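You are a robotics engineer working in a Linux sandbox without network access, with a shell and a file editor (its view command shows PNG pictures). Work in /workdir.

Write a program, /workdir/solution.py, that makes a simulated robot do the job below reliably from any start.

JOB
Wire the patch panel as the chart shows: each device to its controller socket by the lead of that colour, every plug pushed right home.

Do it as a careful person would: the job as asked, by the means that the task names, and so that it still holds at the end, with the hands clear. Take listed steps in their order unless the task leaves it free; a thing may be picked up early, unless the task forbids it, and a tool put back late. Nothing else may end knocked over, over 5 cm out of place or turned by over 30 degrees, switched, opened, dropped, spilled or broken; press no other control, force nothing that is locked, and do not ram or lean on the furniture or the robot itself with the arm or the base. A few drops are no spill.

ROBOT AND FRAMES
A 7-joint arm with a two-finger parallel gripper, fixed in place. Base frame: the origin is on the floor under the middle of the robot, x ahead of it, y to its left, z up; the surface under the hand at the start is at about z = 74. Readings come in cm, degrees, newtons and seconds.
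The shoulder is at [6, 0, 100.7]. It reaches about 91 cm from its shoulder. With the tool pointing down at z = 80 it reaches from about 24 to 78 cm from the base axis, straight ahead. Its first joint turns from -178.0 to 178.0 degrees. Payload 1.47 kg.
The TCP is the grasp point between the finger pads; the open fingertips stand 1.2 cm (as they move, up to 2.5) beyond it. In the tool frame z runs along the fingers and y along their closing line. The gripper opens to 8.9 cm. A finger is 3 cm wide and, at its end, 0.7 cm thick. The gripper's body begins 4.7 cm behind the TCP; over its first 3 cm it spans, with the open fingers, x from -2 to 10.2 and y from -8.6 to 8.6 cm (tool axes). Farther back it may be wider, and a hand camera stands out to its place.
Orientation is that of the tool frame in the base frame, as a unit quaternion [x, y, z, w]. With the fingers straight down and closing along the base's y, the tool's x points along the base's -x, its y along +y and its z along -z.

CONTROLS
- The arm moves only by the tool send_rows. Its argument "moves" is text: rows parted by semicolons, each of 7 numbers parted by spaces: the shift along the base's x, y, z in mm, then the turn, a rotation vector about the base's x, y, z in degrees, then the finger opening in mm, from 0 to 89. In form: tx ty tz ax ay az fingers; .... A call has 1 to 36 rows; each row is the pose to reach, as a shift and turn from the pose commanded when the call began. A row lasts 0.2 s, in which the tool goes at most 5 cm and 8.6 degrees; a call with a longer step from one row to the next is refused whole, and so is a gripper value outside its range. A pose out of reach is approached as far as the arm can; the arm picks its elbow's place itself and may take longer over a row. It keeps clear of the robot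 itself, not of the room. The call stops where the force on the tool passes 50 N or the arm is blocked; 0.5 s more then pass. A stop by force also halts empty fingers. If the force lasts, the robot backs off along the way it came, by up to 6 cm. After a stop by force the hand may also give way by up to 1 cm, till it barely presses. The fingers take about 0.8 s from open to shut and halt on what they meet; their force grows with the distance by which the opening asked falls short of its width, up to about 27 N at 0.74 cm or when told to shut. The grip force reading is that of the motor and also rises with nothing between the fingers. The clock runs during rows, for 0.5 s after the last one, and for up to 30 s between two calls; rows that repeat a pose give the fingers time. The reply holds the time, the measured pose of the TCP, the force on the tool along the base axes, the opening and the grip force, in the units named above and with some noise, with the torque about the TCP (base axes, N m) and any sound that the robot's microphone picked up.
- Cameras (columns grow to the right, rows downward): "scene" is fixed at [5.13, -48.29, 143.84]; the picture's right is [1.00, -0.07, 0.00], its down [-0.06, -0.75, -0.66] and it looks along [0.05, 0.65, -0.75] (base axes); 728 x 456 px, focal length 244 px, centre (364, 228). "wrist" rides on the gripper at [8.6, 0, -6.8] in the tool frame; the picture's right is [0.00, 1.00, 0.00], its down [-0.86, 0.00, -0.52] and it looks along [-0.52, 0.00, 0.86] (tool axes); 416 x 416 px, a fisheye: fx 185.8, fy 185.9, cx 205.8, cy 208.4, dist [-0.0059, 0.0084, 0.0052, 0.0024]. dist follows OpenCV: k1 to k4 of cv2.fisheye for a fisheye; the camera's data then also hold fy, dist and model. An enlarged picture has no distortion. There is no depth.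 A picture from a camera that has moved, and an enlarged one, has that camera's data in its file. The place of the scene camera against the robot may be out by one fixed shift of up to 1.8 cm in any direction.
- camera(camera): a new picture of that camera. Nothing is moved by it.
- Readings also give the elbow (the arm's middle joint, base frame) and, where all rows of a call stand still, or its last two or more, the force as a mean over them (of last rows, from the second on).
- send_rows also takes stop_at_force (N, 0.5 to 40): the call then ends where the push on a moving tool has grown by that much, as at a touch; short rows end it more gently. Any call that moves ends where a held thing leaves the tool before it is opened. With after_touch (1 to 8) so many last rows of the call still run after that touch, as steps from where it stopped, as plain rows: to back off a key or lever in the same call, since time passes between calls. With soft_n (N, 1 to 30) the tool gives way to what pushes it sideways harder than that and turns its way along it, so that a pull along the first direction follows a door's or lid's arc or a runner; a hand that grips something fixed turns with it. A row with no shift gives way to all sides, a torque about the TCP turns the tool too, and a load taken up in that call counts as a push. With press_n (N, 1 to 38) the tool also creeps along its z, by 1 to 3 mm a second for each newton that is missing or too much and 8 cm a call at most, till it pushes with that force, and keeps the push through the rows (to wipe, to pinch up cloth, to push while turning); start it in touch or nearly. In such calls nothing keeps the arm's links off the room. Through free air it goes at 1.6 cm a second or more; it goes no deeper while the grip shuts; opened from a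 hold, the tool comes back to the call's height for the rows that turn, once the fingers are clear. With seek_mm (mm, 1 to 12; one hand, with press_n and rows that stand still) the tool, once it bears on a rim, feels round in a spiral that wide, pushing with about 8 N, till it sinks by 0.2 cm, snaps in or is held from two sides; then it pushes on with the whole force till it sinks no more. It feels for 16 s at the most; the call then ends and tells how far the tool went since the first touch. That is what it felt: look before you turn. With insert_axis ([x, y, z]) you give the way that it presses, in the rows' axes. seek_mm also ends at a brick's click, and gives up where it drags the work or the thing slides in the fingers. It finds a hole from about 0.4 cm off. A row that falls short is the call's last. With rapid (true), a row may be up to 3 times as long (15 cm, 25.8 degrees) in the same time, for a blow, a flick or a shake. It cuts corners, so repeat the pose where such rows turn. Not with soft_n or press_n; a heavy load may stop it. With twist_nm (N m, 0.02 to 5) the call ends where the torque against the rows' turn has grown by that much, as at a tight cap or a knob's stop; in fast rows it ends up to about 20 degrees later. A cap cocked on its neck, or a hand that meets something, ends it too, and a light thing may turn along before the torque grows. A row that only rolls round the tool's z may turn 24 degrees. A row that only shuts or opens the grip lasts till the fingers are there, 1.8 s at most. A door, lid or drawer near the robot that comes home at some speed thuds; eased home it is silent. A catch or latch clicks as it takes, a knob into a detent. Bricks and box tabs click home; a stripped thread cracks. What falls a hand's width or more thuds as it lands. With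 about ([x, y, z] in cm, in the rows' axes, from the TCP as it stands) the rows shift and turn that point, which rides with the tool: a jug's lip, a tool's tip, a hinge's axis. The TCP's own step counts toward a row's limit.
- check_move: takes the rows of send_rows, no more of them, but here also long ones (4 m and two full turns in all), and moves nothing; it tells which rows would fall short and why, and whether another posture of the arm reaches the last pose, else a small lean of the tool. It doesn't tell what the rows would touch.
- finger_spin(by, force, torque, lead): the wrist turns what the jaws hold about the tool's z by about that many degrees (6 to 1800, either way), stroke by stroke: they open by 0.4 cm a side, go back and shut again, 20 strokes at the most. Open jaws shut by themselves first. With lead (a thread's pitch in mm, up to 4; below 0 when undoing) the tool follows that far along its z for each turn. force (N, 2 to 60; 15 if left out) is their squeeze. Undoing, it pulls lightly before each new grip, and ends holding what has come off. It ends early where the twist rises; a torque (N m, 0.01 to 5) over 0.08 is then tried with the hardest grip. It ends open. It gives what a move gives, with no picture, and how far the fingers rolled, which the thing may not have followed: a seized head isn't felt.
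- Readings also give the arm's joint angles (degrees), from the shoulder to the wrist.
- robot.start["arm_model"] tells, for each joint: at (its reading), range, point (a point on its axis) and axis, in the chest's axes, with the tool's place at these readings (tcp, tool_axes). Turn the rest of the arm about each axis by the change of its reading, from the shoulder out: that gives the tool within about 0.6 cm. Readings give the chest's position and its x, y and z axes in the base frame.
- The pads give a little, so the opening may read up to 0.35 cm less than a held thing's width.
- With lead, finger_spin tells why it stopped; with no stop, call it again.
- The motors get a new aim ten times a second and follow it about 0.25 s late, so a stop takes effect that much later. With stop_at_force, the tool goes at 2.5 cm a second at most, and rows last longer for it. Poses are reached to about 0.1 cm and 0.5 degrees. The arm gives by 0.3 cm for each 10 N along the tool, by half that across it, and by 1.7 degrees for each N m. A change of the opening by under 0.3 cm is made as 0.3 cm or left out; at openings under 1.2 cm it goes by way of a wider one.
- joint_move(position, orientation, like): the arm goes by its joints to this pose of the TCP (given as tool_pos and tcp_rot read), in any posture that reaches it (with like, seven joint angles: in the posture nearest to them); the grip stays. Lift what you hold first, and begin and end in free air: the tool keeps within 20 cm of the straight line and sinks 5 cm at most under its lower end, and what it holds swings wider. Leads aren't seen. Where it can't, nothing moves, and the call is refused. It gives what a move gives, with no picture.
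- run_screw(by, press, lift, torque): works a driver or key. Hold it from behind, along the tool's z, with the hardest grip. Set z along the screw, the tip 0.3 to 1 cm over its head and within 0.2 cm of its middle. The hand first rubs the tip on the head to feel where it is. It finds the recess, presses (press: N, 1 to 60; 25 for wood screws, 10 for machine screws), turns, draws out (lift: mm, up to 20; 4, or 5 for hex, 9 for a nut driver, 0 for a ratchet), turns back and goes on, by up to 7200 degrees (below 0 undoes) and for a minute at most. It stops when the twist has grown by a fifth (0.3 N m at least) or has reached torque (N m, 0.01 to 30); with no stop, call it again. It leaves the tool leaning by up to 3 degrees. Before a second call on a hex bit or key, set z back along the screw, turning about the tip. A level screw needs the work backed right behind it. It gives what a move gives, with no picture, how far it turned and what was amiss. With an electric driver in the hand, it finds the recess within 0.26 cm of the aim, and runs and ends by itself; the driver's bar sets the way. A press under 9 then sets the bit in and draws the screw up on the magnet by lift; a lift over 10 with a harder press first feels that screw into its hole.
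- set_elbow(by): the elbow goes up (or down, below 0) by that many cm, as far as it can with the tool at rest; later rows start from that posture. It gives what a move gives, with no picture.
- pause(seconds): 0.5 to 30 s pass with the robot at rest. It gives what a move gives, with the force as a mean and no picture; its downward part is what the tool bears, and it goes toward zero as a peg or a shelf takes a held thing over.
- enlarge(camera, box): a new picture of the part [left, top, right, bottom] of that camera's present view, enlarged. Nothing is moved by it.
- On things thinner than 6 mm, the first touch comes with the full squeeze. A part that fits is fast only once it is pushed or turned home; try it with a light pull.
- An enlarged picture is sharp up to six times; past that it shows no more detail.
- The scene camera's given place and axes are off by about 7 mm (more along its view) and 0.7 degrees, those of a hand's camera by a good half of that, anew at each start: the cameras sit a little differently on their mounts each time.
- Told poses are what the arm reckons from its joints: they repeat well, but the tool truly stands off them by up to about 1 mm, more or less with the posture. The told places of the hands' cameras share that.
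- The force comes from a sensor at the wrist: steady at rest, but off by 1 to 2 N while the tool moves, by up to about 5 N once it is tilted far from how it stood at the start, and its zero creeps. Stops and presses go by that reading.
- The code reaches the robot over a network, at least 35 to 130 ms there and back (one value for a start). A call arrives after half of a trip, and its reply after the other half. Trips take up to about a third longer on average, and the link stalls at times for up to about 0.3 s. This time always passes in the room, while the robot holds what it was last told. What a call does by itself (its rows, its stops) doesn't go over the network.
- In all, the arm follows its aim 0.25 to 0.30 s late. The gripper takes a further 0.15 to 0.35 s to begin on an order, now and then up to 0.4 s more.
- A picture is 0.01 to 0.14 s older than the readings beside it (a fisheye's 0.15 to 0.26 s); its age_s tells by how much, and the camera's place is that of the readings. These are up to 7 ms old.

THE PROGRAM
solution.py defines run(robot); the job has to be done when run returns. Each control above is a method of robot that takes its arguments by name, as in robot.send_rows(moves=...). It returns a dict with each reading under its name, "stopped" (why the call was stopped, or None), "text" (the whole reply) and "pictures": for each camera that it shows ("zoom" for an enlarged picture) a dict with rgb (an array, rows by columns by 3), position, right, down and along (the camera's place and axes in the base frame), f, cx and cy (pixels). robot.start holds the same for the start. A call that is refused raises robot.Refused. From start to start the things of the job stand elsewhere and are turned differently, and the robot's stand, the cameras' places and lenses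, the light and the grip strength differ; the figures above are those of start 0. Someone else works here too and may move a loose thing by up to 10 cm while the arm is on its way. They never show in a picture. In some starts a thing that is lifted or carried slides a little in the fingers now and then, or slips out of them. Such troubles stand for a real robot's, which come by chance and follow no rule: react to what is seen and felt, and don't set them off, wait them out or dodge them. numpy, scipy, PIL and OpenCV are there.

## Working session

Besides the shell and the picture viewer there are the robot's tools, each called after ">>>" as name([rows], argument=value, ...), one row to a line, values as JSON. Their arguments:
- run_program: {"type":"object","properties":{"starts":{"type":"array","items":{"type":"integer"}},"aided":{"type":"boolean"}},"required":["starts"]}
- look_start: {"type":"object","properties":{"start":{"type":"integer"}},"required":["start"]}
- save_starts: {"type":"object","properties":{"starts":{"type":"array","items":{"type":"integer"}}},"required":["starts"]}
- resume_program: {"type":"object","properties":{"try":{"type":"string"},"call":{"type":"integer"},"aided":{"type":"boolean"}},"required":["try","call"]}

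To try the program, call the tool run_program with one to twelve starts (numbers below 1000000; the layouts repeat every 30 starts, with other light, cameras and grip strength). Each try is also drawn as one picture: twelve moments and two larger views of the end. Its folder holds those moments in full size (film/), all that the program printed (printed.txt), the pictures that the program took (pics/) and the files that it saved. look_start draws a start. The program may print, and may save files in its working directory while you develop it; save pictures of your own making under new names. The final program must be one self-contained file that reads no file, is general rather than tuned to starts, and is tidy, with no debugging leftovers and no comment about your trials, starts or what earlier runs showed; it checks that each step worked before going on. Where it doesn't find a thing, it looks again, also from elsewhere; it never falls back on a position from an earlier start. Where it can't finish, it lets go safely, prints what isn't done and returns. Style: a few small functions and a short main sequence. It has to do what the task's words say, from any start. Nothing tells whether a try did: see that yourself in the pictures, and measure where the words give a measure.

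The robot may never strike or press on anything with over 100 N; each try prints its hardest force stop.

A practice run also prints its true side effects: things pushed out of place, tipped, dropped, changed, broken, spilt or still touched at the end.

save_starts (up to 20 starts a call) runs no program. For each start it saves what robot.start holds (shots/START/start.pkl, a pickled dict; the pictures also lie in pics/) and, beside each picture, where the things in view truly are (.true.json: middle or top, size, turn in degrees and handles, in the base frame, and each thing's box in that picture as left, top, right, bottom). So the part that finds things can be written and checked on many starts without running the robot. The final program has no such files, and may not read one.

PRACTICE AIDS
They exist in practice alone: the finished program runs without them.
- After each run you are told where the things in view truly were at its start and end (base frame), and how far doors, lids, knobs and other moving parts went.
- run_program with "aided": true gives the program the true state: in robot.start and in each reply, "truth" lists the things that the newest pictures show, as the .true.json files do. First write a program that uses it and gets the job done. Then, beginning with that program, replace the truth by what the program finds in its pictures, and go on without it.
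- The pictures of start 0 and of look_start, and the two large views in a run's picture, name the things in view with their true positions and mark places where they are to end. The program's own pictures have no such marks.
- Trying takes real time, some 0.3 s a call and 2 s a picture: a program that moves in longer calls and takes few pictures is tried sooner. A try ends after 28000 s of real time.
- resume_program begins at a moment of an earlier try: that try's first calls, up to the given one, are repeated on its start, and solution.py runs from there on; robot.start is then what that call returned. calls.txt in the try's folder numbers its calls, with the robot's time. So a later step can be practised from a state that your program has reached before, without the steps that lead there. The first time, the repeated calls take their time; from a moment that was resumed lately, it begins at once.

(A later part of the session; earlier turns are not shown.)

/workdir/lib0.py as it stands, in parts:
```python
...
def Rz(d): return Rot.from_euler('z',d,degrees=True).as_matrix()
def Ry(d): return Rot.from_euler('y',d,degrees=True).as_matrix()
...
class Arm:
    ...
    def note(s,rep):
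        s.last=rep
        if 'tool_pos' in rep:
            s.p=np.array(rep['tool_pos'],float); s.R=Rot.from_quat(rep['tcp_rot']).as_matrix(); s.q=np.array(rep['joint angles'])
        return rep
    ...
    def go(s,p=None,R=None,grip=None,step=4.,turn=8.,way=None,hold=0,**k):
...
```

>>> run_program(starts=[0], aided=true)

```text
start 0: the program ran to its end; ended at 11 s after 14 calls; force stops 0; side effects: none; picture: runs/003_start0/film.png
truly, at the start (base frame, cm): patch lead middle [52.1, 28.0, 74.2]; plug middle [42.2, 27.7, 74.6], turned -106.0 degrees; plug middle [41.1, 23.9, 74.6], turned -106.0 degrees; patch lead middle [50.5, 19.7, 74.2]; plug middle [42.6, 17.1, 74.6], turned -102.0 degrees; plug middle [41.7, 13.2, 74.6], turned -102.0 degrees; patch lead middle [66.9, 19.2, 74.2]; plug middle [56.5, 23.1, 74.6], turned -102.0 degrees; plug middle [55.7, 19.2, 74.6], turned -102.0 degrees; patch lead middle [67.8, -25.4, 75.3]; plug middle [61.3, -25.7, 74.6], turned -59.0 degrees; plug middle [62.9, -29.4, 74.6], turned -64.0 degrees; patch lead middle [57.5, -27.6, 74.3]; plug middle [46.6, -31.7, 74.6], turned -59.0 degrees; plug middle [48.6, -35.2, 74.6], turned -59.0 degrees; patch lead middle [48.5, -47.8, 74.2]
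truly, at the end (base frame, cm): patch lead middle [52.1, 28.0, 74.2]; plug middle [42.2, 27.7, 74.6], turned -106.0 degrees; plug middle [41.1, 23.9, 74.6], turned -106.0 degrees; patch lead middle [50.5, 19.7, 74.2]; plug middle [42.6, 17.1, 74.6], turned -102.0 degrees; plug middle [41.7, 13.2, 74.6], turned -102.0 degrees; patch lead middle [66.9, 19.2, 74.2]; plug middle [56.5, 23.1, 74.6], turned -102.0 degrees; plug middle [55.7, 19.2, 74.6], turned -102.0 degrees; patch lead middle [67.8, -25.4, 75.3]; plug middle [61.3, -25.7, 74.6], turned -59.0 degrees; plug middle [62.9, -29.4, 74.6], turned -64.0 degrees; patch lead middle [57.5, -27.6, 74.3]; plug middle [46.6, -31.7, 74.6], turned -59.0 degrees; plug middle [48.6, -35.2, 74.6], turned -59.0 degrees; patch lead middle [48.5, -47.8, 74.2]
t 7 at its end (1 is at the shoulder); short by 35.0 cm and 0.0 degrees; no clear posture reaches the last pose from here; it does with the tool turned by [-15.0, -26.0, 0.0] degrees about the base axes)', 'truth': [{'name': 'patch lead', 'centre': [52.1, 28.0, 74.2], 'corners': [[44.4, 27.1, 74.6], [43.3, 23.3, 74.6], [59.4, 30.0, 74.2], [58.2, 32.6, 74.2]], 'top_z': 74.6}, {'name': 'plug', 'centre': [42.2, 27.7, 74.6], 'size': [1.3, 1.3, 5.0], 'yaw': -106.0, 'tilt': 90, 'foot_top_z': [74.0, 75.3]}, {'name': 'plug', 'centre': [41.1, 23.9, 74.6], 'size': [1.3, 1.3, 5.0], 'yaw': -106.0, 'tilt': 90, 'foot_top_z': [74.0, 75.3]}, {'name': 'patch lead', 'centre': [50.5, 19.7, 74.2], 'corners': [[43.9, 12.7, 74.6], [45.6, 12.5, 74.4], [55.5, 25.2, 74.2], [53.7, 27.0, 74.2]], 'top_z': 74.6}, {'name': 'plug', 'centre': [42.6, 17.1, 74.6], 'size': [1.3, 1.3, 5.0], 'yaw': -102.0, 'tilt': 90, 'foot_top_z': [74.0, 75.3]}, {'name': 'plug', 'centre': [41.7, 13.2, 74.6], 'size': [1.3,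 1.3, 5.0], 'yaw': -102.0, 'tilt': 90, 'foot_top_z': [74.0, 75.3]}, {'name': 'patch lead', 'centre': [66.9, 19.2, 74.2], 'corners': [[58.8, 22.7, 74.6], [58.0, 18.8, 74.6], [73.1, 15.8, 74.2], [71.7, 22.6, 74.2]], 'top_z': 74.6}, {'name': 'plug', 'centre': [56.5, 23.1, 74.6], 'size': [1.3, 1.3, 5.0], 'yaw': -102.0, 'tilt': 90, 'foot_top_z': [74.0, 75.3]}, {'name': 'plug', 'centre': [55.7, 19.2, 74.6], 'size': [1.3, 1.3, 5.0], 'yaw': -102.0, 'tilt': 90, 'foot_top_z': [74.0, 75.3]}, {'name': 'patch lead', 'centre': [67.8, -25.4, 75.3], 'corners': [[63.2, -24.5, 74.6], [64.9, -28.4, 74.6], [73.5, -26.9, 74.2], [72.9, -23.5, 74.5]], 'top_z': 77.4}, {'name': 'plug', 'centre': [61.3, -25.7, 74.6], 'size': [1.3, 1.3, 5.0], 'yaw': -59.0, 'tilt': 90, 'foot_top_z': [73.9, 75.4]}, {'name': 'plug', 'centre': [62.9, -29.4, 74.6], 'size': [1.3, 1.3, 5.0], 'yaw': -64.0, 'tilt': 90, 'foot_top_z': [73.9, 75.4]}, {'name': 'patch lead', 'centre': [57.5, -27.6, 74.3], 'corners': [[48.5, -30.6, 74.6], [50.6, -34.0, 74.6], [65.2, -24.8, 74.4], [63.5, -22.2, 74.2]], 'top_z': 74.6}, {'name': 'plug', 'centre': [46.6, -31.7, 74.6], 'size': [1.3, 1.3, 5.0], 'yaw': -59.0, 'tilt': 90, 'foot_top_z': [73.9, 75.4]}, {'name': 'plug', 'centre': [48.6, -35.2, 74.6], 'size': [1.3, 1.3, 5.0], 'yaw': -59.0, 'tilt': 90, 'foot_top_z': [73.9, 75.4]}, {'name': 'patch lead', 'centre': [48.5, -47.8, 74.2], 'corners': [[39.7, -44.7, 74.6], [54.0, -53.3, 74.2], [55.6, -50.5, 74.2], [41.8, -41.3, 74.6]], 'top_z': 74.6}], 'pictures': {}}
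```

```bash
cd /workdir; ls -R runs/003_start0 | head -70; cut -c1-900 runs/003_start0/printed.txt; cat runs/003_start0/calls.txt | cut -c1-200
```

```text
runs/003_start0:
calls.txt
film
film.png
pics
printed.txt
solution.py

runs/003_start0/film:
00_0s.png
01_0s.png
02_6s.png
03_6s.png
04_6s.png
05_6s.png
06_11s.png
07_11s.png
08_11s.png
09_11s.png
10_11s.png
11_11s.png

runs/003_start0/pics:
000_scene.json
000_scene.png
000_wrist.json
000_wrist.png
002_wrist.json
002_wrist.png
003_zoom.json
003_zoom.png
005_zoom.json
005_zoom.png
006_zoom.json
006_zoom.png
009_zoom.json
009_zoom.png
010_zoom.json
010_zoom.png
012_zoom.json
012_zoom.png
015_zoom.json
015_zoom.png
clock: 1.8
tool_pos: [52.03, -2.99, 100.05]
tcp_rot: [-0.001, 1.0, 0.0, -0.002]
force: [-0.2, 0.6, 0.4]
ft_torque: [-0.07, -0.04, 0.0]
gripper_width: 8.87
gripper_force: 0.1
joint angles: [85.5, -22.9, -78.9, 113.3, -23.5, 73.0, -165.3]
elbow: [10.32, -10.9, 128.09]
joints allow a turn about the tool's z of: [350.0, -30.0]
chest position: [-0.01, -0.0, 100.71]
chest axes: [[1.0, 0.0, 0.0], [0.0, 1.0, -0.0001], [0.0, 0.0001, 1.0]]
dict_keys(['stopped', 'text', 'clock', 'tool_pos', 'tcp_rot', 'force', 'ft_torque', 'gripper_width', 'gripper_force', 'joint angles', 'elbow', "joints allow a turn about the tool's z of", 'chest position', 'chest axes', 'truth', 'pictures']) dict_keys([])
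taken dict_keys(['stopped', 'text', 'taken', 'truth', 'pictures'])
1.47 times; it has an f, cx and cy of its own {'position': array([ 43.3 ,  -3.19, 106.85]), 'right': array([7.e-04, 1.e+00, 2.e-04]), 'down': array([ 8.566e-01, -8.000e-04,  5.160e-01]), 'along': array([ 5.160e-01, -2.000e-04, -8.566e-01]), 'f': 272.6, 'cx': 202.4, 'cy': 208.8, 'age_s': 0.209, 'rgb': (416, 416, 3)}
5.46 times; it has an f, cx and cy of its own {'position': array([45.17, -3.03, 92.7 ]), 'right': array([5.8e-03, 1.0e+00, 6.0e-04]), 'down': array([ 0.8528, -0.0053,  0.5223]), 'along': array([ 0.5223, -0.0026, -0.8528]), 'f': 1014.3, 'cx': 212.6, 'cy': 461.4, 'age_s': 0.179, 'rgb': (416, 416, 3)}
0.52 times; it has an f, cx and cy of its own {'position': array([34.4 , 14.93, 88.87]), 'right': array([-6.0e-04,  1.0e+00, -1.9e-03]), 'down': array([0.8568, 0.0015, 0.5157]), 'along': array([ 0.5158, -0.0014, -0.8568]), 'f': 97.0, 'cx': 207.8, 'cy': 207.8, 'age_s': 0.201, 'rgb': (416, 416, 3)}
{'stopped': None, 'text': 'would fall short: row 1 (row 1: joint 7 at its end (1 is at the shoulder); short by 35.0 cm and 0.0 degrees; no clear posture reaches the last pose from here; it does with the tool turned by [-15.0, -26.0, 0.0] degrees about the base axes)', 'would fall short': 'row 1 (row 1: joint 7 at its end (1 is at the shoulder); short by 35.0 cm and 0.0 degrees; no clear posture reaches the last pose from here; it does with the tool turned by [-15.0, -26.0, 0.0] degrees about the base axes)', 'truth': [{'name': 'patch lead', 'centre': [52.1, 28.0, 74.2], 'corners': [[44.4, 27.1, 74.6], [43.3, 23.3, 74.6], [59.4, 30.0, 74.2], [58.2, 32.6, 74.2]], 'top_z': 74.6}, {'name': 'plug', 'centre': [42.2, 27.7, 74.6], 'size': [1.3, 1.3, 5.0], 'yaw': -106.0, 'tilt': 90, 'foot_top_z': [74.0, 75.3]}, {'name':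 'plug', 'centre': [41.1, 23.9, 74.6], 'size': [1.3, 1.3, 5.0], 'yaw': -106.0,
1 1.8 s send_rows
2 1.9 s camera
3 1.9 s enlarge
4 3.9 s send_rows
5 3.9 s enlarge
6 3.9 s enlarge
7 5.7 s send_rows
8 5.8 s enlarge
9 5.8 s enlarge
10 9.4 s send_rows
11 9.5 s enlarge
12 11.1 s send_rows
13 11.1 s enlarge
14 11.2 s check_move
```

View /workdir/runs/003_start0/film.png

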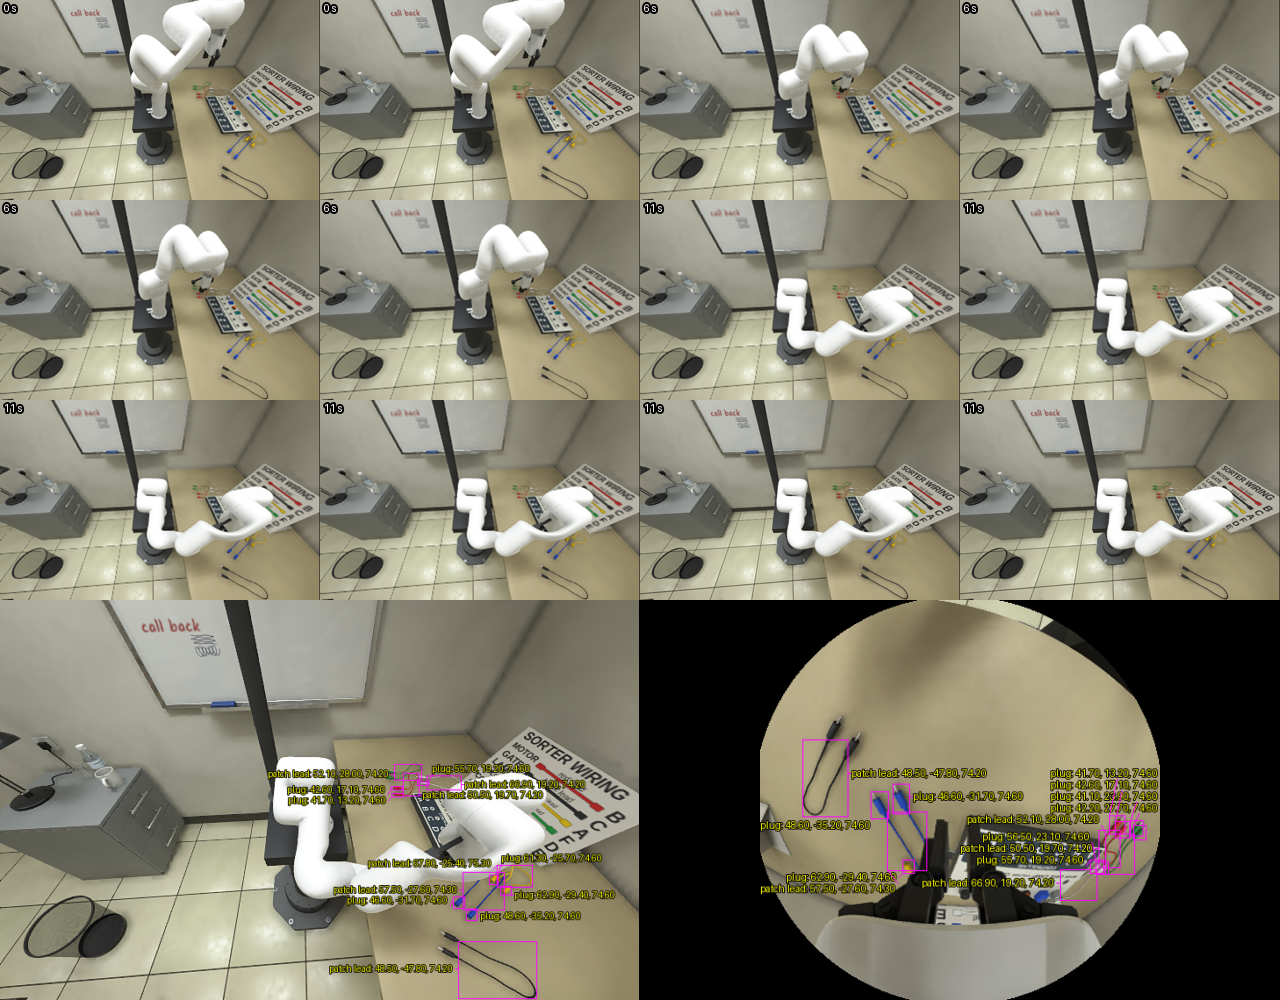

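```bash
cd /workdir; cat > mont.py <<'EOF'
import sys,cv2,numpy as np,os
def mont(files,out,cols=3,size=None,label=True):
    ims=[]
    for f in files:
        im=cv2.imread(f) if isinstance(f,str) else f
        if size: 
            s=size/im.shape[1]; im=cv2.resize(im,None,fx=s,fy=s,interpolation=cv2.INTER_AREA if s<1 else cv2.INTER_CUBIC)
        im=im.copy()
        if label and isinstance(f,str): cv2.putText(im,os.path.basename(f)[:-4],(4,14),0,.5,(255,0,255),1)
        ims.append(im)
    h=max(i.shape[0] for i in ims); w=max(i.shape[1] for i in ims)
    rows=-(-len(ims)//cols); M=np.zeros((rows*h,cols*w,3),np.uint8)
    for k,im in enumerate(ims): M[k//cols*h:k//cols*h+im.shape[0],k%cols*w:k%cols*w+im.shape[1]]=im
    cv2.imwrite(out,M)
if __name__=='__main__':
    mont(sys.argv[4:],sys.argv[1],int(sys.argv[2]),int(sys.argv[3]))
EOF
python3 mont.py v/m.jpg 3 520 runs/003_start0/pics/00{2_wrist,3_zoom,5_zoom,6_zoom,9_zoom}.png runs/003_start0/pics/010_zoom.png
```

```text
(no output)
```

View /workdir/v/m.jpg

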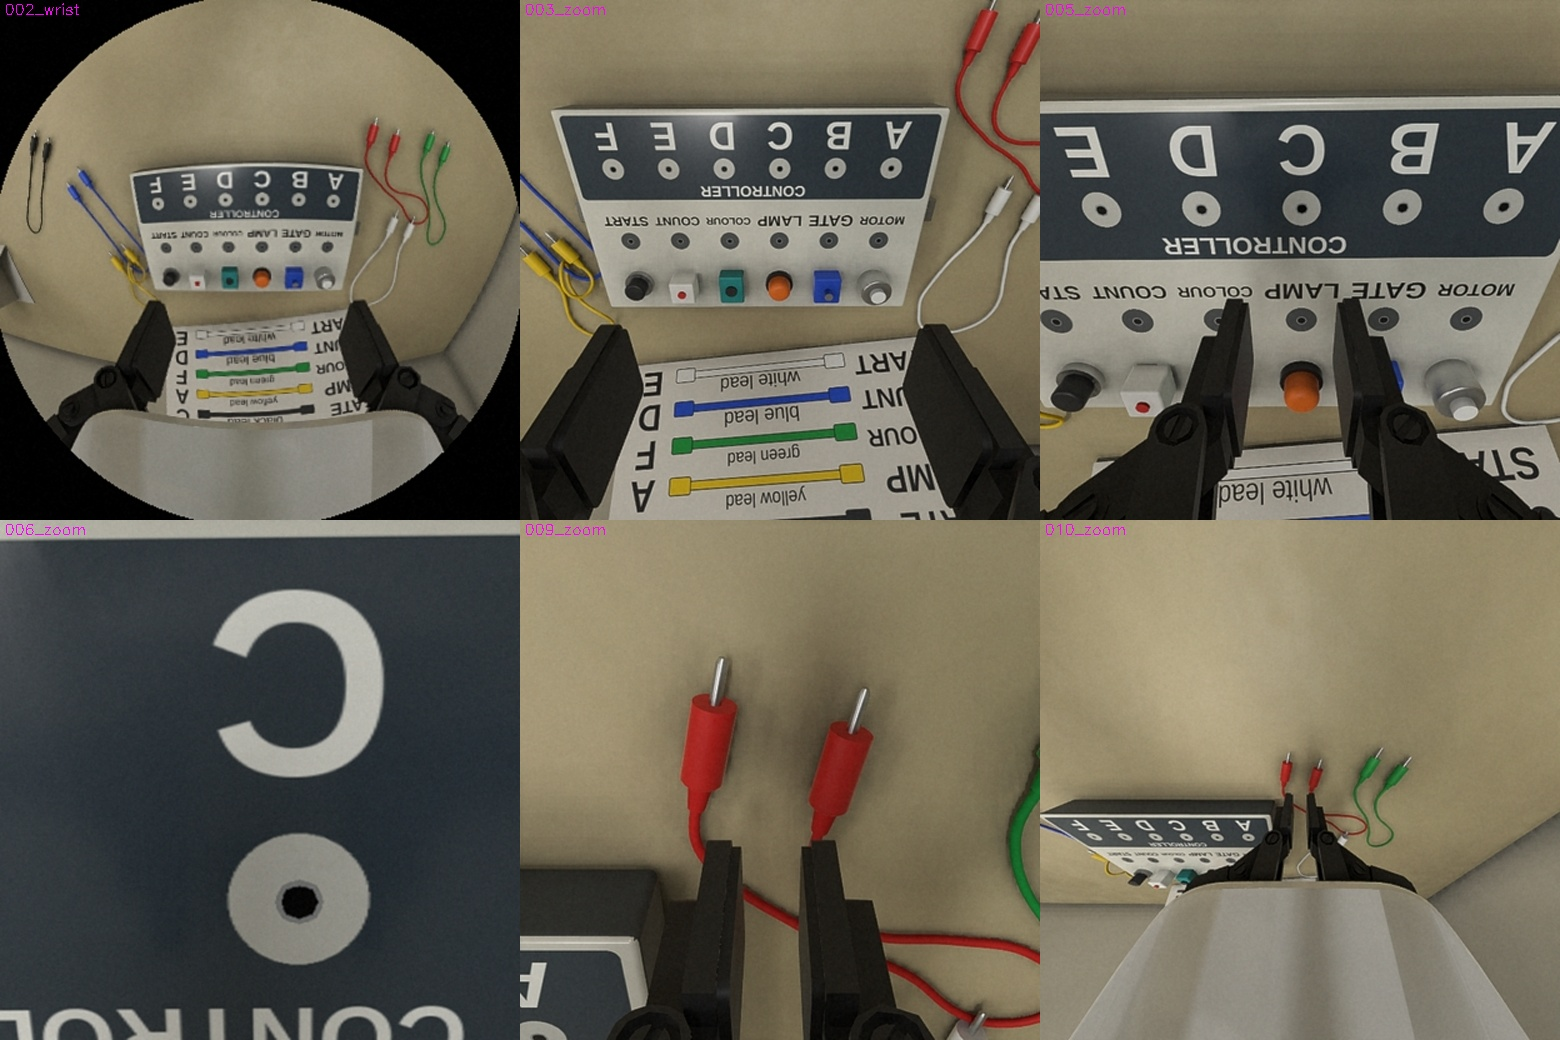

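```bash
cd /workdir; cat > geo.py <<'EOF'
import json,numpy as np,cv2
def load(f):
    d=json.load(open(f+'.json')); d={k:(np.array(v) if isinstance(v,list) else v) for k,v in d.items()}; d['rgb']=cv2.imread(f+'.png')[...,::-1].copy(); return d
def ray(p,uv):
    d=p['along']+p['right']*(uv[0]-p['cx'])/p['f']+p['down']*(uv[1]-p['cy'])/p['f']; return d/np.linalg.norm(d)
def tri(obs):
    A=np.zeros((3,3));b=np.zeros(3)
    for p,uv in obs:
        d=ray(p,uv);M=np.eye(3)-np.outer(d,d);A+=M;b+=M@p['position']
    return np.linalg.solve(A,b)
def onz(p,uv,z):
    d=ray(p,uv);return p['position']+d*(z-p['position'][2])/d[2]
EOF
python3 -c "
from geo import *
np.set_printoptions(precision=2,suppress=True)
a=load('runs/003_start0/pics/003_zoom');b=load('runs/003_start0/pics/005_zoom');c=load('runs/003_start0/pics/009_zoom');e=load('runs/003_start0/pics/006_zoom')
A=lambda u,v:((u-520)*.8,v*.8);B=lambda u,v:((u-1040)*.8,v*.8)
for x,y in [((668,168),(1102,210)),((724,168),(1201,209)),((780,168),(1301,209)),((835,168),(1402,208)),((891,168),(1503,207)),((680,240),(1137,321)),((779,240),(1301,320)),((878,240),(1466,319)),((779,290),(1301,395)),((876,297),(1466,411))]:
    print(tri([(a,A(*x)),(b,B(*y))]))
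for uv in [(553,109),(949,108),(904,305),(611,306),(613,168),(891,168),(631,241),(878,240)]: print(onz(a,A(*uv),77.2))
C=lambda u,v:((u-520)*.8,(v-520)*.8)
for uv in [(722,657),(715,701),(702,785),(697,812),(692,701),(737,704)]: print(onz(c,C(*uv),74.65))
for uv in [(227,900),(371,900),(276,902),(322,902),(282,902),(318,902)]: print(onz(e,(uv[0]*.8,(uv[1]-520)*.8),77.2))
"

```

```text
[ 51.64 -12.32  77.32]
[51.59 -7.45 77.44]
[51.69 -2.62 77.2 ]
[51.67  2.22 77.24]
[51.64  7.09 77.29]
[ 58.59 -12.24  77.47]
[58.71 -2.62 77.3 ]
[58.64  7.05 77.39]
[63.67 -2.61 78.74]
[63.4   6.98 80.16]
[ 46.94 -20.8   77.2 ]
[46.89 10.89 77.2 ]
[66.83 11.23 77.2 ]
[ 66.94 -21.08  77.2 ]
[ 51.68 -17.15  77.2 ]
[51.7   7.11 77.2 ]
[ 58.86 -17.13  77.2 ]
[58.77  7.09 77.2 ]
[39.06 13.58 74.65]
[40.32 13.32 74.65]
[43.09 12.78 74.65]
[44.09 12.55 74.65]
[40.32 12.68 74.65]
[40.41 13.94 74.65]
[51.64 -3.57 77.2 ]
[51.65 -1.68 77.2 ]
[51.67 -2.93 77.2 ]
[51.68 -2.32 77.2 ]
[51.67 -2.85 77.2 ]
[51.67 -2.38 77.2 ]
```

```bash
cd /workdir; cat >> lib0.py <<'EOF'
def pose(h,t=0.): return Rz(h)@Ry(-t)@np.diag([1.,-1,-1])
class Kin:
    def __init__(s,start):
        m=start['arm_model']; C=np.array(start['chest axes']).T; o=np.array(start['chest position'])
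        s.at=np.radians(m['at']); s.lo,s.hi=np.radians(m['range']).T
        s.pt=np.array(m['point'])@C.T+o; s.ax=np.array(m['axis'])@C.T; s.ax/=np.linalg.norm(s.ax,axis=1)[:,None]
        s.p0=np.array(start['tool_pos'],float); s.R0=Rot.from_quat(start['tcp_rot']).as_matrix()
    def fk(s,q):
        R=np.eye(3); t=np.zeros(3); P=[];A=[]
        for Q,a,c in zip(Rot.from_rotvec(s.ax*(q-s.at)[:,None]).as_matrix(),s.ax,s.pt):
            P.append(R@c+t); A.append(R@a); t=t+R@(c-Q@c); R=R@Q
        return R@s.p0+t,R@s.R0,np.array(P),np.array(A)
    def ik1(s,p,R,q):
        for i in range(60):
            f,F,P,A=s.fk(q); e=np.r_[(p-f)/30,Rot.from_matrix(R@F.T).as_rotvec()]
            J=np.vstack([np.cross(A,f-P).T/30,A.T]); Ji=J.T@np.linalg.inv(J@J.T+1e-3*np.eye(6))
            g=np.zeros(7); g[2]=-q[2]*.5
            g+=np.maximum(0,s.lo+.35-q)*2-np.maximum(0,q-s.hi+.35)*2
            d=Ji@e+((np.eye(7)-Ji@J)@g if i<40 else 0)
            q=np.clip(q+d*min(1,.4/(np.abs(d).max()+1e-9)),s.lo+.05,s.hi-.05)
            if np.abs(d).max()<2e-4: break
        return q,np.linalg.norm(e)
    def ik(s,p,R):
        al=np.arctan2(p[1],p[0]-6); best=None
        h=np.arctan2(-R[0,1]*-1,-R[1,1]); q7=(al-h+np.pi)%(2*np.pi)-np.pi
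        for q7 in (q7,q7-np.sign(q7)*2*np.pi):
            q,e=s.ik1(np.asarray(p,float),R,np.clip(np.array([al,.2,0,1.6,0,1.2,q7]),s.lo+.1,s.hi-.1))
            if e<3e-3:
                c=abs(q[2])+abs(q[4])*.3
                if best is None or c<best[0]: best=(c,q)
        return None if best is None else np.degrees(best[1])
def jump(a,p,R):
    if not hasattr(a,'k'): a.k=Kin(a.r.start if 'arm_model' in a.r.start else START)
    q=a.k.ik(p,R); print('ik',None if q is None else q.round())
    rep=a.note(a.r.joint_move(position=[float(v) for v in p],orientation=[float(v) for v in Rot.from_matrix(R).as_quat()],like=[float(v) for v in q]))
    print('  ->',a.q,rep['stopped'],rep['clock']); return rep
EOF
python3 -c "
from lib0 import *
import time
np.set_printoptions(precision=2,suppress=True)
d=pickle.load(open('shots/1/start.pkl','rb')); k=Kin(d)
print(pose(180,0),pose(0,60))
t=time.time()
for p,h,tt in [((47,-24,76.6),-30,0),((36,-5,76.5),90,62),((36,5,76.5),-90,62),((36,-15,76.5),90,62),((52,0,82),135,-28),((59,-17,82),135,-28),((59,10,82),150,-28),((52,0,82),90,-28),((60,54,76.6),0,20),((69,-29,76.6),0,0)]:
    q=k.ik(p,pose(h,tt)); print(p,h,tt,q, None if q is None else k.fk(np.radians(q))[2][[3,5]].ravel())
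print(time.time()-t)
"

```

```text
[[-1.  0.  0.]
 [ 0.  1.  0.]
 [ 0.  0. -1.]] [[ 0.5   0.    0.87]
 [ 0.   -1.    0.  ]
 [ 0.87  0.   -0.5 ]]
(47, -24, 76.6) -30 0 [-30.35  20.63  -0.01 127.48  -0.03  31.89  -0.25] [ 19.15  -7.7  126.28  40.45 -20.15 101.29]
(36, -5, 76.5) 90 62 [ -48.56   27.21    8.65  134.37   41.7    72.39 -162.54] [ 18.52 -12.98 124.39  33.72 -23.4   94.5 ]
(36, 5, 76.5) -90 62 [ 48.56  27.24  -8.72 134.33 -41.67  72.39 162.6 ] [ 18.52  12.99 124.38  33.75  23.4   94.5 ]
(36, -15, 76.5) 90 62 [ -57.84   35.34    7.96  118.64   31.25   81.12 -160.25] [ 17.9  -17.55 121.6   33.43 -33.44  94.41]
(52, 0, 82) 135 -28 [  3.34   6.57   0.03 140.91 -58.93  24.19 -78.57] [ 14.56   0.5  129.21  39.46   1.99 104.5 ]
(59, -17, 82) 135 -28 [ -18.48   19.24   -0.04  126.    -52.94   15.19 -104.23] [ 19.86  -4.63 126.64  44.42 -12.85 102.92]
(59, 10, 82) 150 -28 [ 13.19  17.68  -0.04 126.44 -53.22  23.62 -89.52] [ 19.53   3.17 127.03  45.2    9.18 103.82]
(52, 0, 82) 90 -28 [ 10.68  15.56   0.03 125.11 -36.37  51.12 -53.03] [ 18.7    2.4  127.52  45.91   7.57 105.94]
(60, 54, 76.6) 0 20 [ 48.61  68.37  -0.04  47.82 -19.    51.86  58.91] [ 25.29  21.89 106.63  47.87  47.51  98.46]
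(69, -29, 76.6) 0 0 [-24.73  59.86  -0.    58.74  -0.02  61.4  -24.65] [ 31.41 -11.69 110.88  62.1  -25.81 101.29]
0.10637283325195312
```

```bash
cd /workdir; cat > exp.py <<'EOF'
def plugs(rep): return [t for t in rep['truth'] if t['name']=='plug']
def near(rep,c): return min(plugs(rep),key=lambda t:np.linalg.norm(np.array(t['centre'])[:2]-c[:2]))
def hv(h): return np.array([np.cos(np.radians(h)),np.sin(np.radians(h)),0])
def brief(a,tag):
    r=a.last; print(tag,r['clock'],r['tool_pos'],'F',r['force'],r['ft_torque'],'w',r['gripper_width'],r['gripper_force'],'q',r['joint angles'],r['stopped'],r.get('sound',''))
def run(robot):
    a=Arm(robot)
    def snap(): 
        return robot.enlarge(camera='scene',box=[200,100,620,400])
    t=near(robot.start,[47,-24]); c=np.array(t['centre']); h=t['yaw']-90+360
    jump(a,c+[0,0,12],pose(h-180)); a.go(grip=26); 
    a.go([c[0],c[1],77.3]); brief(a,'low')
    a.go([c[0],c[1],76.0],stop_at_force=3,step=.3); brief(a,'touch'); print(a.last['text'])
    a.go(a.p+[0,0,.2]); a.go(grip=0,hold=3); brief(a,'shut'); print(a.last['text'])
    robot.enlarge(camera='wrist',box=[130,130,286,286])
    a.go(a.p+[0,0,6]); brief(a,'lift'); snap()
    a.go([37,-8,82],pose(-110)); brief(a,'carry'); snap()
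    a.go([37,-8,76.8]); a.go(grip=26,hold=2); a.go(a.p+[0,0,10]); r=snap()
    r=robot.camera(camera='wrist'); t=near(r,[37,-8]); print(t)
    c=np.array(t['centre']); h=t['yaw']-90+360
    R=pose(h,62); corner=np.array([c[0],c[1],74.15])+hv(h)*(1.1-1.8)
    p=corner-R@[-1.5,0,2.5]
    jump(a,p+[0,0,10],R); snap()
    a.go(p+[0,0,1]); robot.enlarge(camera='wrist',box=[130,130,286,286])
    a.go(p+[0,0,-.6],stop_at_force=3,step=.3); brief(a,'touch'); print(p); snap()
    a.go(a.p+[0,0,.12]); a.go(grip=0,hold=3); brief(a,'shut')
    robot.enlarge(camera='wrist',box=[130,130,286,286])
    a.go(a.p+[0,0,8]); brief(a,'lift'); snap()
    a.go([50,-3,88],pose(135,-28)); brief(a,'carry'); snap()
    r=robot.enlarge(camera='wrist',box=[130,130,286,286]); print(near(r,a.p))
    a.go([52,3,84],pose(135,-28)); brief(a,'carry'); snap()
    r=robot.enlarge(camera='wrist',box=[130,130,286,286]); print(near(r,a.p))
    robot.camera(camera='wrist')
EOF
cat lib0.py exp.py > solution.py
```

```text
(no output)
```

>>> run_program(starts=[1], aided=true)

```text
start 1: the program ran to its end; ended at 37 s after 34 calls; force stops 0; side effects: patch yellow lead a is still touched; picture: runs/004_start1/film.png
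truly, at the start (base frame, cm): patch lead middle [71.7, 32.0, 74.2]; plug middle [61.0, 36.8, 74.6], turned -104.0 degrees; plug middle [60.0, 32.9, 74.6], turned -104.0 degrees; patch lead middle [50.8, 16.6, 74.6]; plug middle [41.7, 23.5, 74.6], turned -120.0 degrees; plug middle [39.8, 20.0, 74.6], turned -120.0 degrees; patch lead middle [60.0, 22.2, 74.2]; plug middle [49.3, 17.3, 74.6], turned -55.0 degrees; plug middle [51.6, 14.0, 74.6], turned -55.0 degrees; patch lead middle [56.1, -30.1, 74.2]; plug middle [46.6, -24.1, 74.6], turned -120.0 degrees; plug middle [44.6, -27.6, 74.6], turned -120.0 degrees; patch lead middle [74.8, -37.3, 74.2]; plug middle [63.5, -34.6, 74.6], turned -94.0 degrees; plug middle [63.2, -38.6, 74.6], turned -94.0 degrees; patch lead middle [60.9, -40.7, 74.2]
truly, at the end (base frame, cm): patch lead middle [71.7, 32.0, 74.2]; patch lead middle [50.8, 16.6, 74.6]; plug middle [41.7, 23.5, 74.6], turned -120.0 degrees; plug middle [39.8, 20.0, 74.6], turned -120.0 degrees; patch lead middle [60.0, 22.2, 74.2]; plug middle [49.3, 17.3, 74.6], turned -55.0 degrees; plug middle [51.6, 14.0, 74.6], turned -55.0 degrees; patch lead middle [53.9, -10.8, 80.3]; plug middle [53.4, 1.5, 81.7], turned -130.0 degrees; plug middle [43.1, -24.5, 74.7], turned -42.0 degrees; patch lead middle [74.8, -37.3, 74.2]; plug middle [63.5, -34.6, 74.6], turned -94.0 degrees; plug middle [63.2, -38.6, 74.6], turned -94.0 degrees; patch lead middle [60.9, -40.7, 74.2]; plug middle [49.2, -40.8, 74.6], turned -54.0 degrees; plug middle [51.5, -44.1, 74.6], turned -54.0 degrees
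e tool changed by as much as was asked; the commanded pose now lies on the row's line, as far along as the tool got
shut 11.1 [46.58, -24.05, 76.71] F [-0.1, 0.1, -0.2] [-0.01, -0.01, 0.0] w 1.29 27.6 q [-29.2, 19.9, -1.4, 128.3, 0.5, 31.7, -0.9] None 
clock: 11.1
tool_pos: [46.58, -24.05, 76.71]
tcp_rot: [0.966, -0.259, -0.001, 0.002]
force: [-0.1, 0.1, -0.2]
mean force: [-0.18, 0.02, -0.17]
ft_torque: [-0.01, -0.01, 0.0]
gripper_width: 1.29
gripper_force: 27.6
joint angles: [-29.2, 19.9, -1.4, 128.3, 0.5, 31.7, -0.9]
elbow: [19.0, -7.4, 126.5]
joints allow a turn about the tool's z of: [220.0, -220.0]
chest position: [0.0, -0.0, 100.71]
chest axes: [[1.0, 0.0, 0.0], [0.0, 1.0, 0.0], [0.0, 0.0, 1.0]]
lift 12.2 [46.55, -24.1, 82.65] F [0.0, 0.4, -0.3] [-0.06, 0.0, 0.01] w 1.29 28.0 q [-28.9, 12.2, -1.7, 127.0, 0.3, 40.7, -0.9] None 
carry 15.1 [37.02, -8.03, 82.1] F [-0.1, -0.2, -0.2] [0.05, -0.02, 0.0] w 1.29 27.7 q [-20.0, -13.3, 6.0, 158.4, 2.3, 34.6, 93.9] None 
{'name': 'plug', 'centre': [35.7, -7.8, 74.6], 'size': [1.3, 1.3, 5.0], 'yaw': -167.0, 'tilt': 90, 'foot_top_z': [73.9, 75.4]}
ik [ -45.   20.    3.  121.   30.   95. -158.]
  -> [ -46.4   20.3    4.5  121.1   29.8   94.2 -157.8] None 24.9
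STOP stopped in row 6: the force on the tool changed by as much as was asked; the commanded pose now lies on the row's line, as far along as the tool got
touch 28.1 [36.19, -9.96, 76.5] F [-0.5, -0.2, 0.8] [-0.02, -0.01, -0.14] w 2.55 0.1 q [-44.0, 34.5, 3.0, 119.4, 30.0, 83.2, -163.9] stopped in row 6: the force on the tool changed by as much as was asked; the commanded pose now lies on the row's line, as far along as the tool got 
[36.19560353 -9.94669475 76.6481003 ]
shut 31.2 [36.16, -9.94, 76.6] F [-0.4, 0.2, 0.2] [-0.04, -0.02, -0.14] w 1.33 27.8 q [-44.0, 34.3, 3.0, 119.5, 30.0, 83.3, -163.8] None 
lift 32.2 [36.2, -9.89, 84.6] F [-0.1, 0.3, -0.2] [-0.01, -0.01, -0.1] w 1.33 28.4 q [-44.8, 23.0, 3.3, 121.0, 29.7, 92.0, -159.3] None 
carry 35.4 [49.98, -2.98, 88.0] F [-0.2, 0.0, -0.6] [0.0, -0.03, 0.03] w 1.29 28.0 q [-34.7, -8.6, 35.0, 147.3, -37.9, 24.0, -101.3] None 
{'name': 'plug', 'centre': [51.4, -4.4, 85.7], 'size': [1.3, 1.3, 5.0], 'yaw': -130.0, 'tilt': 1, 'foot_top_z': [83.2, 88.2]}
carry 36.7 [51.98, 2.93, 83.99] F [-0.2, 0.2, -0.7] [-0.04, -0.02, 0.01] w 1.29 27.7 q [-32.5, 5.6, 41.7, 139.4, -56.8, 31.7, -78.1] None 
{'name': 'plug', 'centre': [53.4, 1.5, 81.7], 'size': [1.3, 1.3, 5.0], 'yaw': -130.0, 'tilt': 2, 'foot_top_z': [79.2, 84.3]}
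```

```bash
cd /workdir; head -24 runs/004_start1/printed.txt | cut -c1-200; python3 mont.py v/m.jpg 3 560 $(ls runs/004_start1/pics/*zoom.png)
```

```text
ik [-31.   8.  -0. 125.  -0.  47.  -1.]
  -> [-29.6   8.   -1.  125.1   0.   46.9  -0.6] None 3.5
low 6.8 [46.65, -24.08, 77.36] F [0.2, -0.1, 0.0] [0.01, 0.0, 0.0] w 2.58 0.0 q [-29.2, 19.2, -1.3, 128.0, 0.5, 32.8, -0.8] None 
STOP stopped in row 5: the force on the tool changed by as much as was asked; the commanded pose now lies on the row's line, as far along as the tool got
touch 8.3 [46.57, -24.06, 76.5] F [-0.2, 0.1, 0.5] [0.02, 0.0, 0.0] w 2.58 0.1 q [-29.3, 20.3, -1.3, 128.2, 0.6, 31.4, -1.0] stopped in row 5: the force on the tool changed by as much as was asked; th
clock: 8.3
tool_pos: [46.57, -24.06, 76.5]
tcp_rot: [0.966, -0.259, -0.001, 0.002]
force: [-0.2, 0.1, 0.5]
ft_torque: [0.02, 0.0, 0.0]
gripper_width: 2.58
gripper_force: 0.1
joint angles: [-29.3, 20.3, -1.3, 128.2, 0.6, 31.4, -1.0]
elbow: [19.07, -7.51, 126.39]
joints allow a turn about the tool's z of: [220.0, -220.0]
chest position: [0.0, -0.0, 100.71]
chest axes: [[1.0, 0.0, 0.0], [0.0, 1.0, 0.0], [0.0, 0.0, 1.0]]
stopped in row 5: the force on the tool changed by as much as was asked; the commanded pose now lies on the row's line, as far along as the tool got
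shut 11.1 [46.58, -24.05, 76.71] F [-0.1, 0.1, -0.2] [-0.01, -0.01, 0.0] w 1.29 27.6 q [-29.2, 19.9, -1.4, 128.3, 0.5, 31.7, -0.9] None 
clock: 11.1
tool_pos: [46.58, -24.05, 76.71]
tcp_rot: [0.966, -0.259, -0.001, 0.002]
force: [-0.1, 0.1, -0.2]
mean force: [-0.18, 0.02, -0.17]
```

View /workdir/v/m.jpg

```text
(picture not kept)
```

```bash
cd /workdir; cat > exp.py <<'EOF'
def run(robot):
    a=Arm(robot); out=[]
    def shot(tag,box=None):
        r=robot.camera(camera='wrist') if box is None else robot.enlarge(camera='wrist',box=box)
        pic=list(r['pictures'].values())[0]
        out.append(dict(tag=tag,pic=pic,truth=r.get('truth'),p=a.p,R=a.R))
    jump(a,[42,0,102],pose(0,20)); robot.pause(seconds=.5)
    shot('mid'); shot('midz',[110,60,306,230])
    a.go([44,33,102],pose(20,20),hold=1); shot('left'); shot('leftz',[100,70,316,240])
    a.go([44,12,98],pose(-70,15),hold=1); shot('cal1',[110,40,306,230])
    a.go([52,0,100],pose(0,62),hold=1); shot('chart0'); shot('chart',[110,30,306,226])
    a.go([44,-14,98],pose(70,15),hold=1); shot('cal2',[110,40,306,230])
    a.go([44,-33,102],pose(-20,20),hold=1); shot('right'); shot('rightz',[100,70,316,240])
    pickle.dump(out,open('views.pkl','wb'))
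EOF
cat lib0.py exp.py > solution.py
```

```text
(no output)
```

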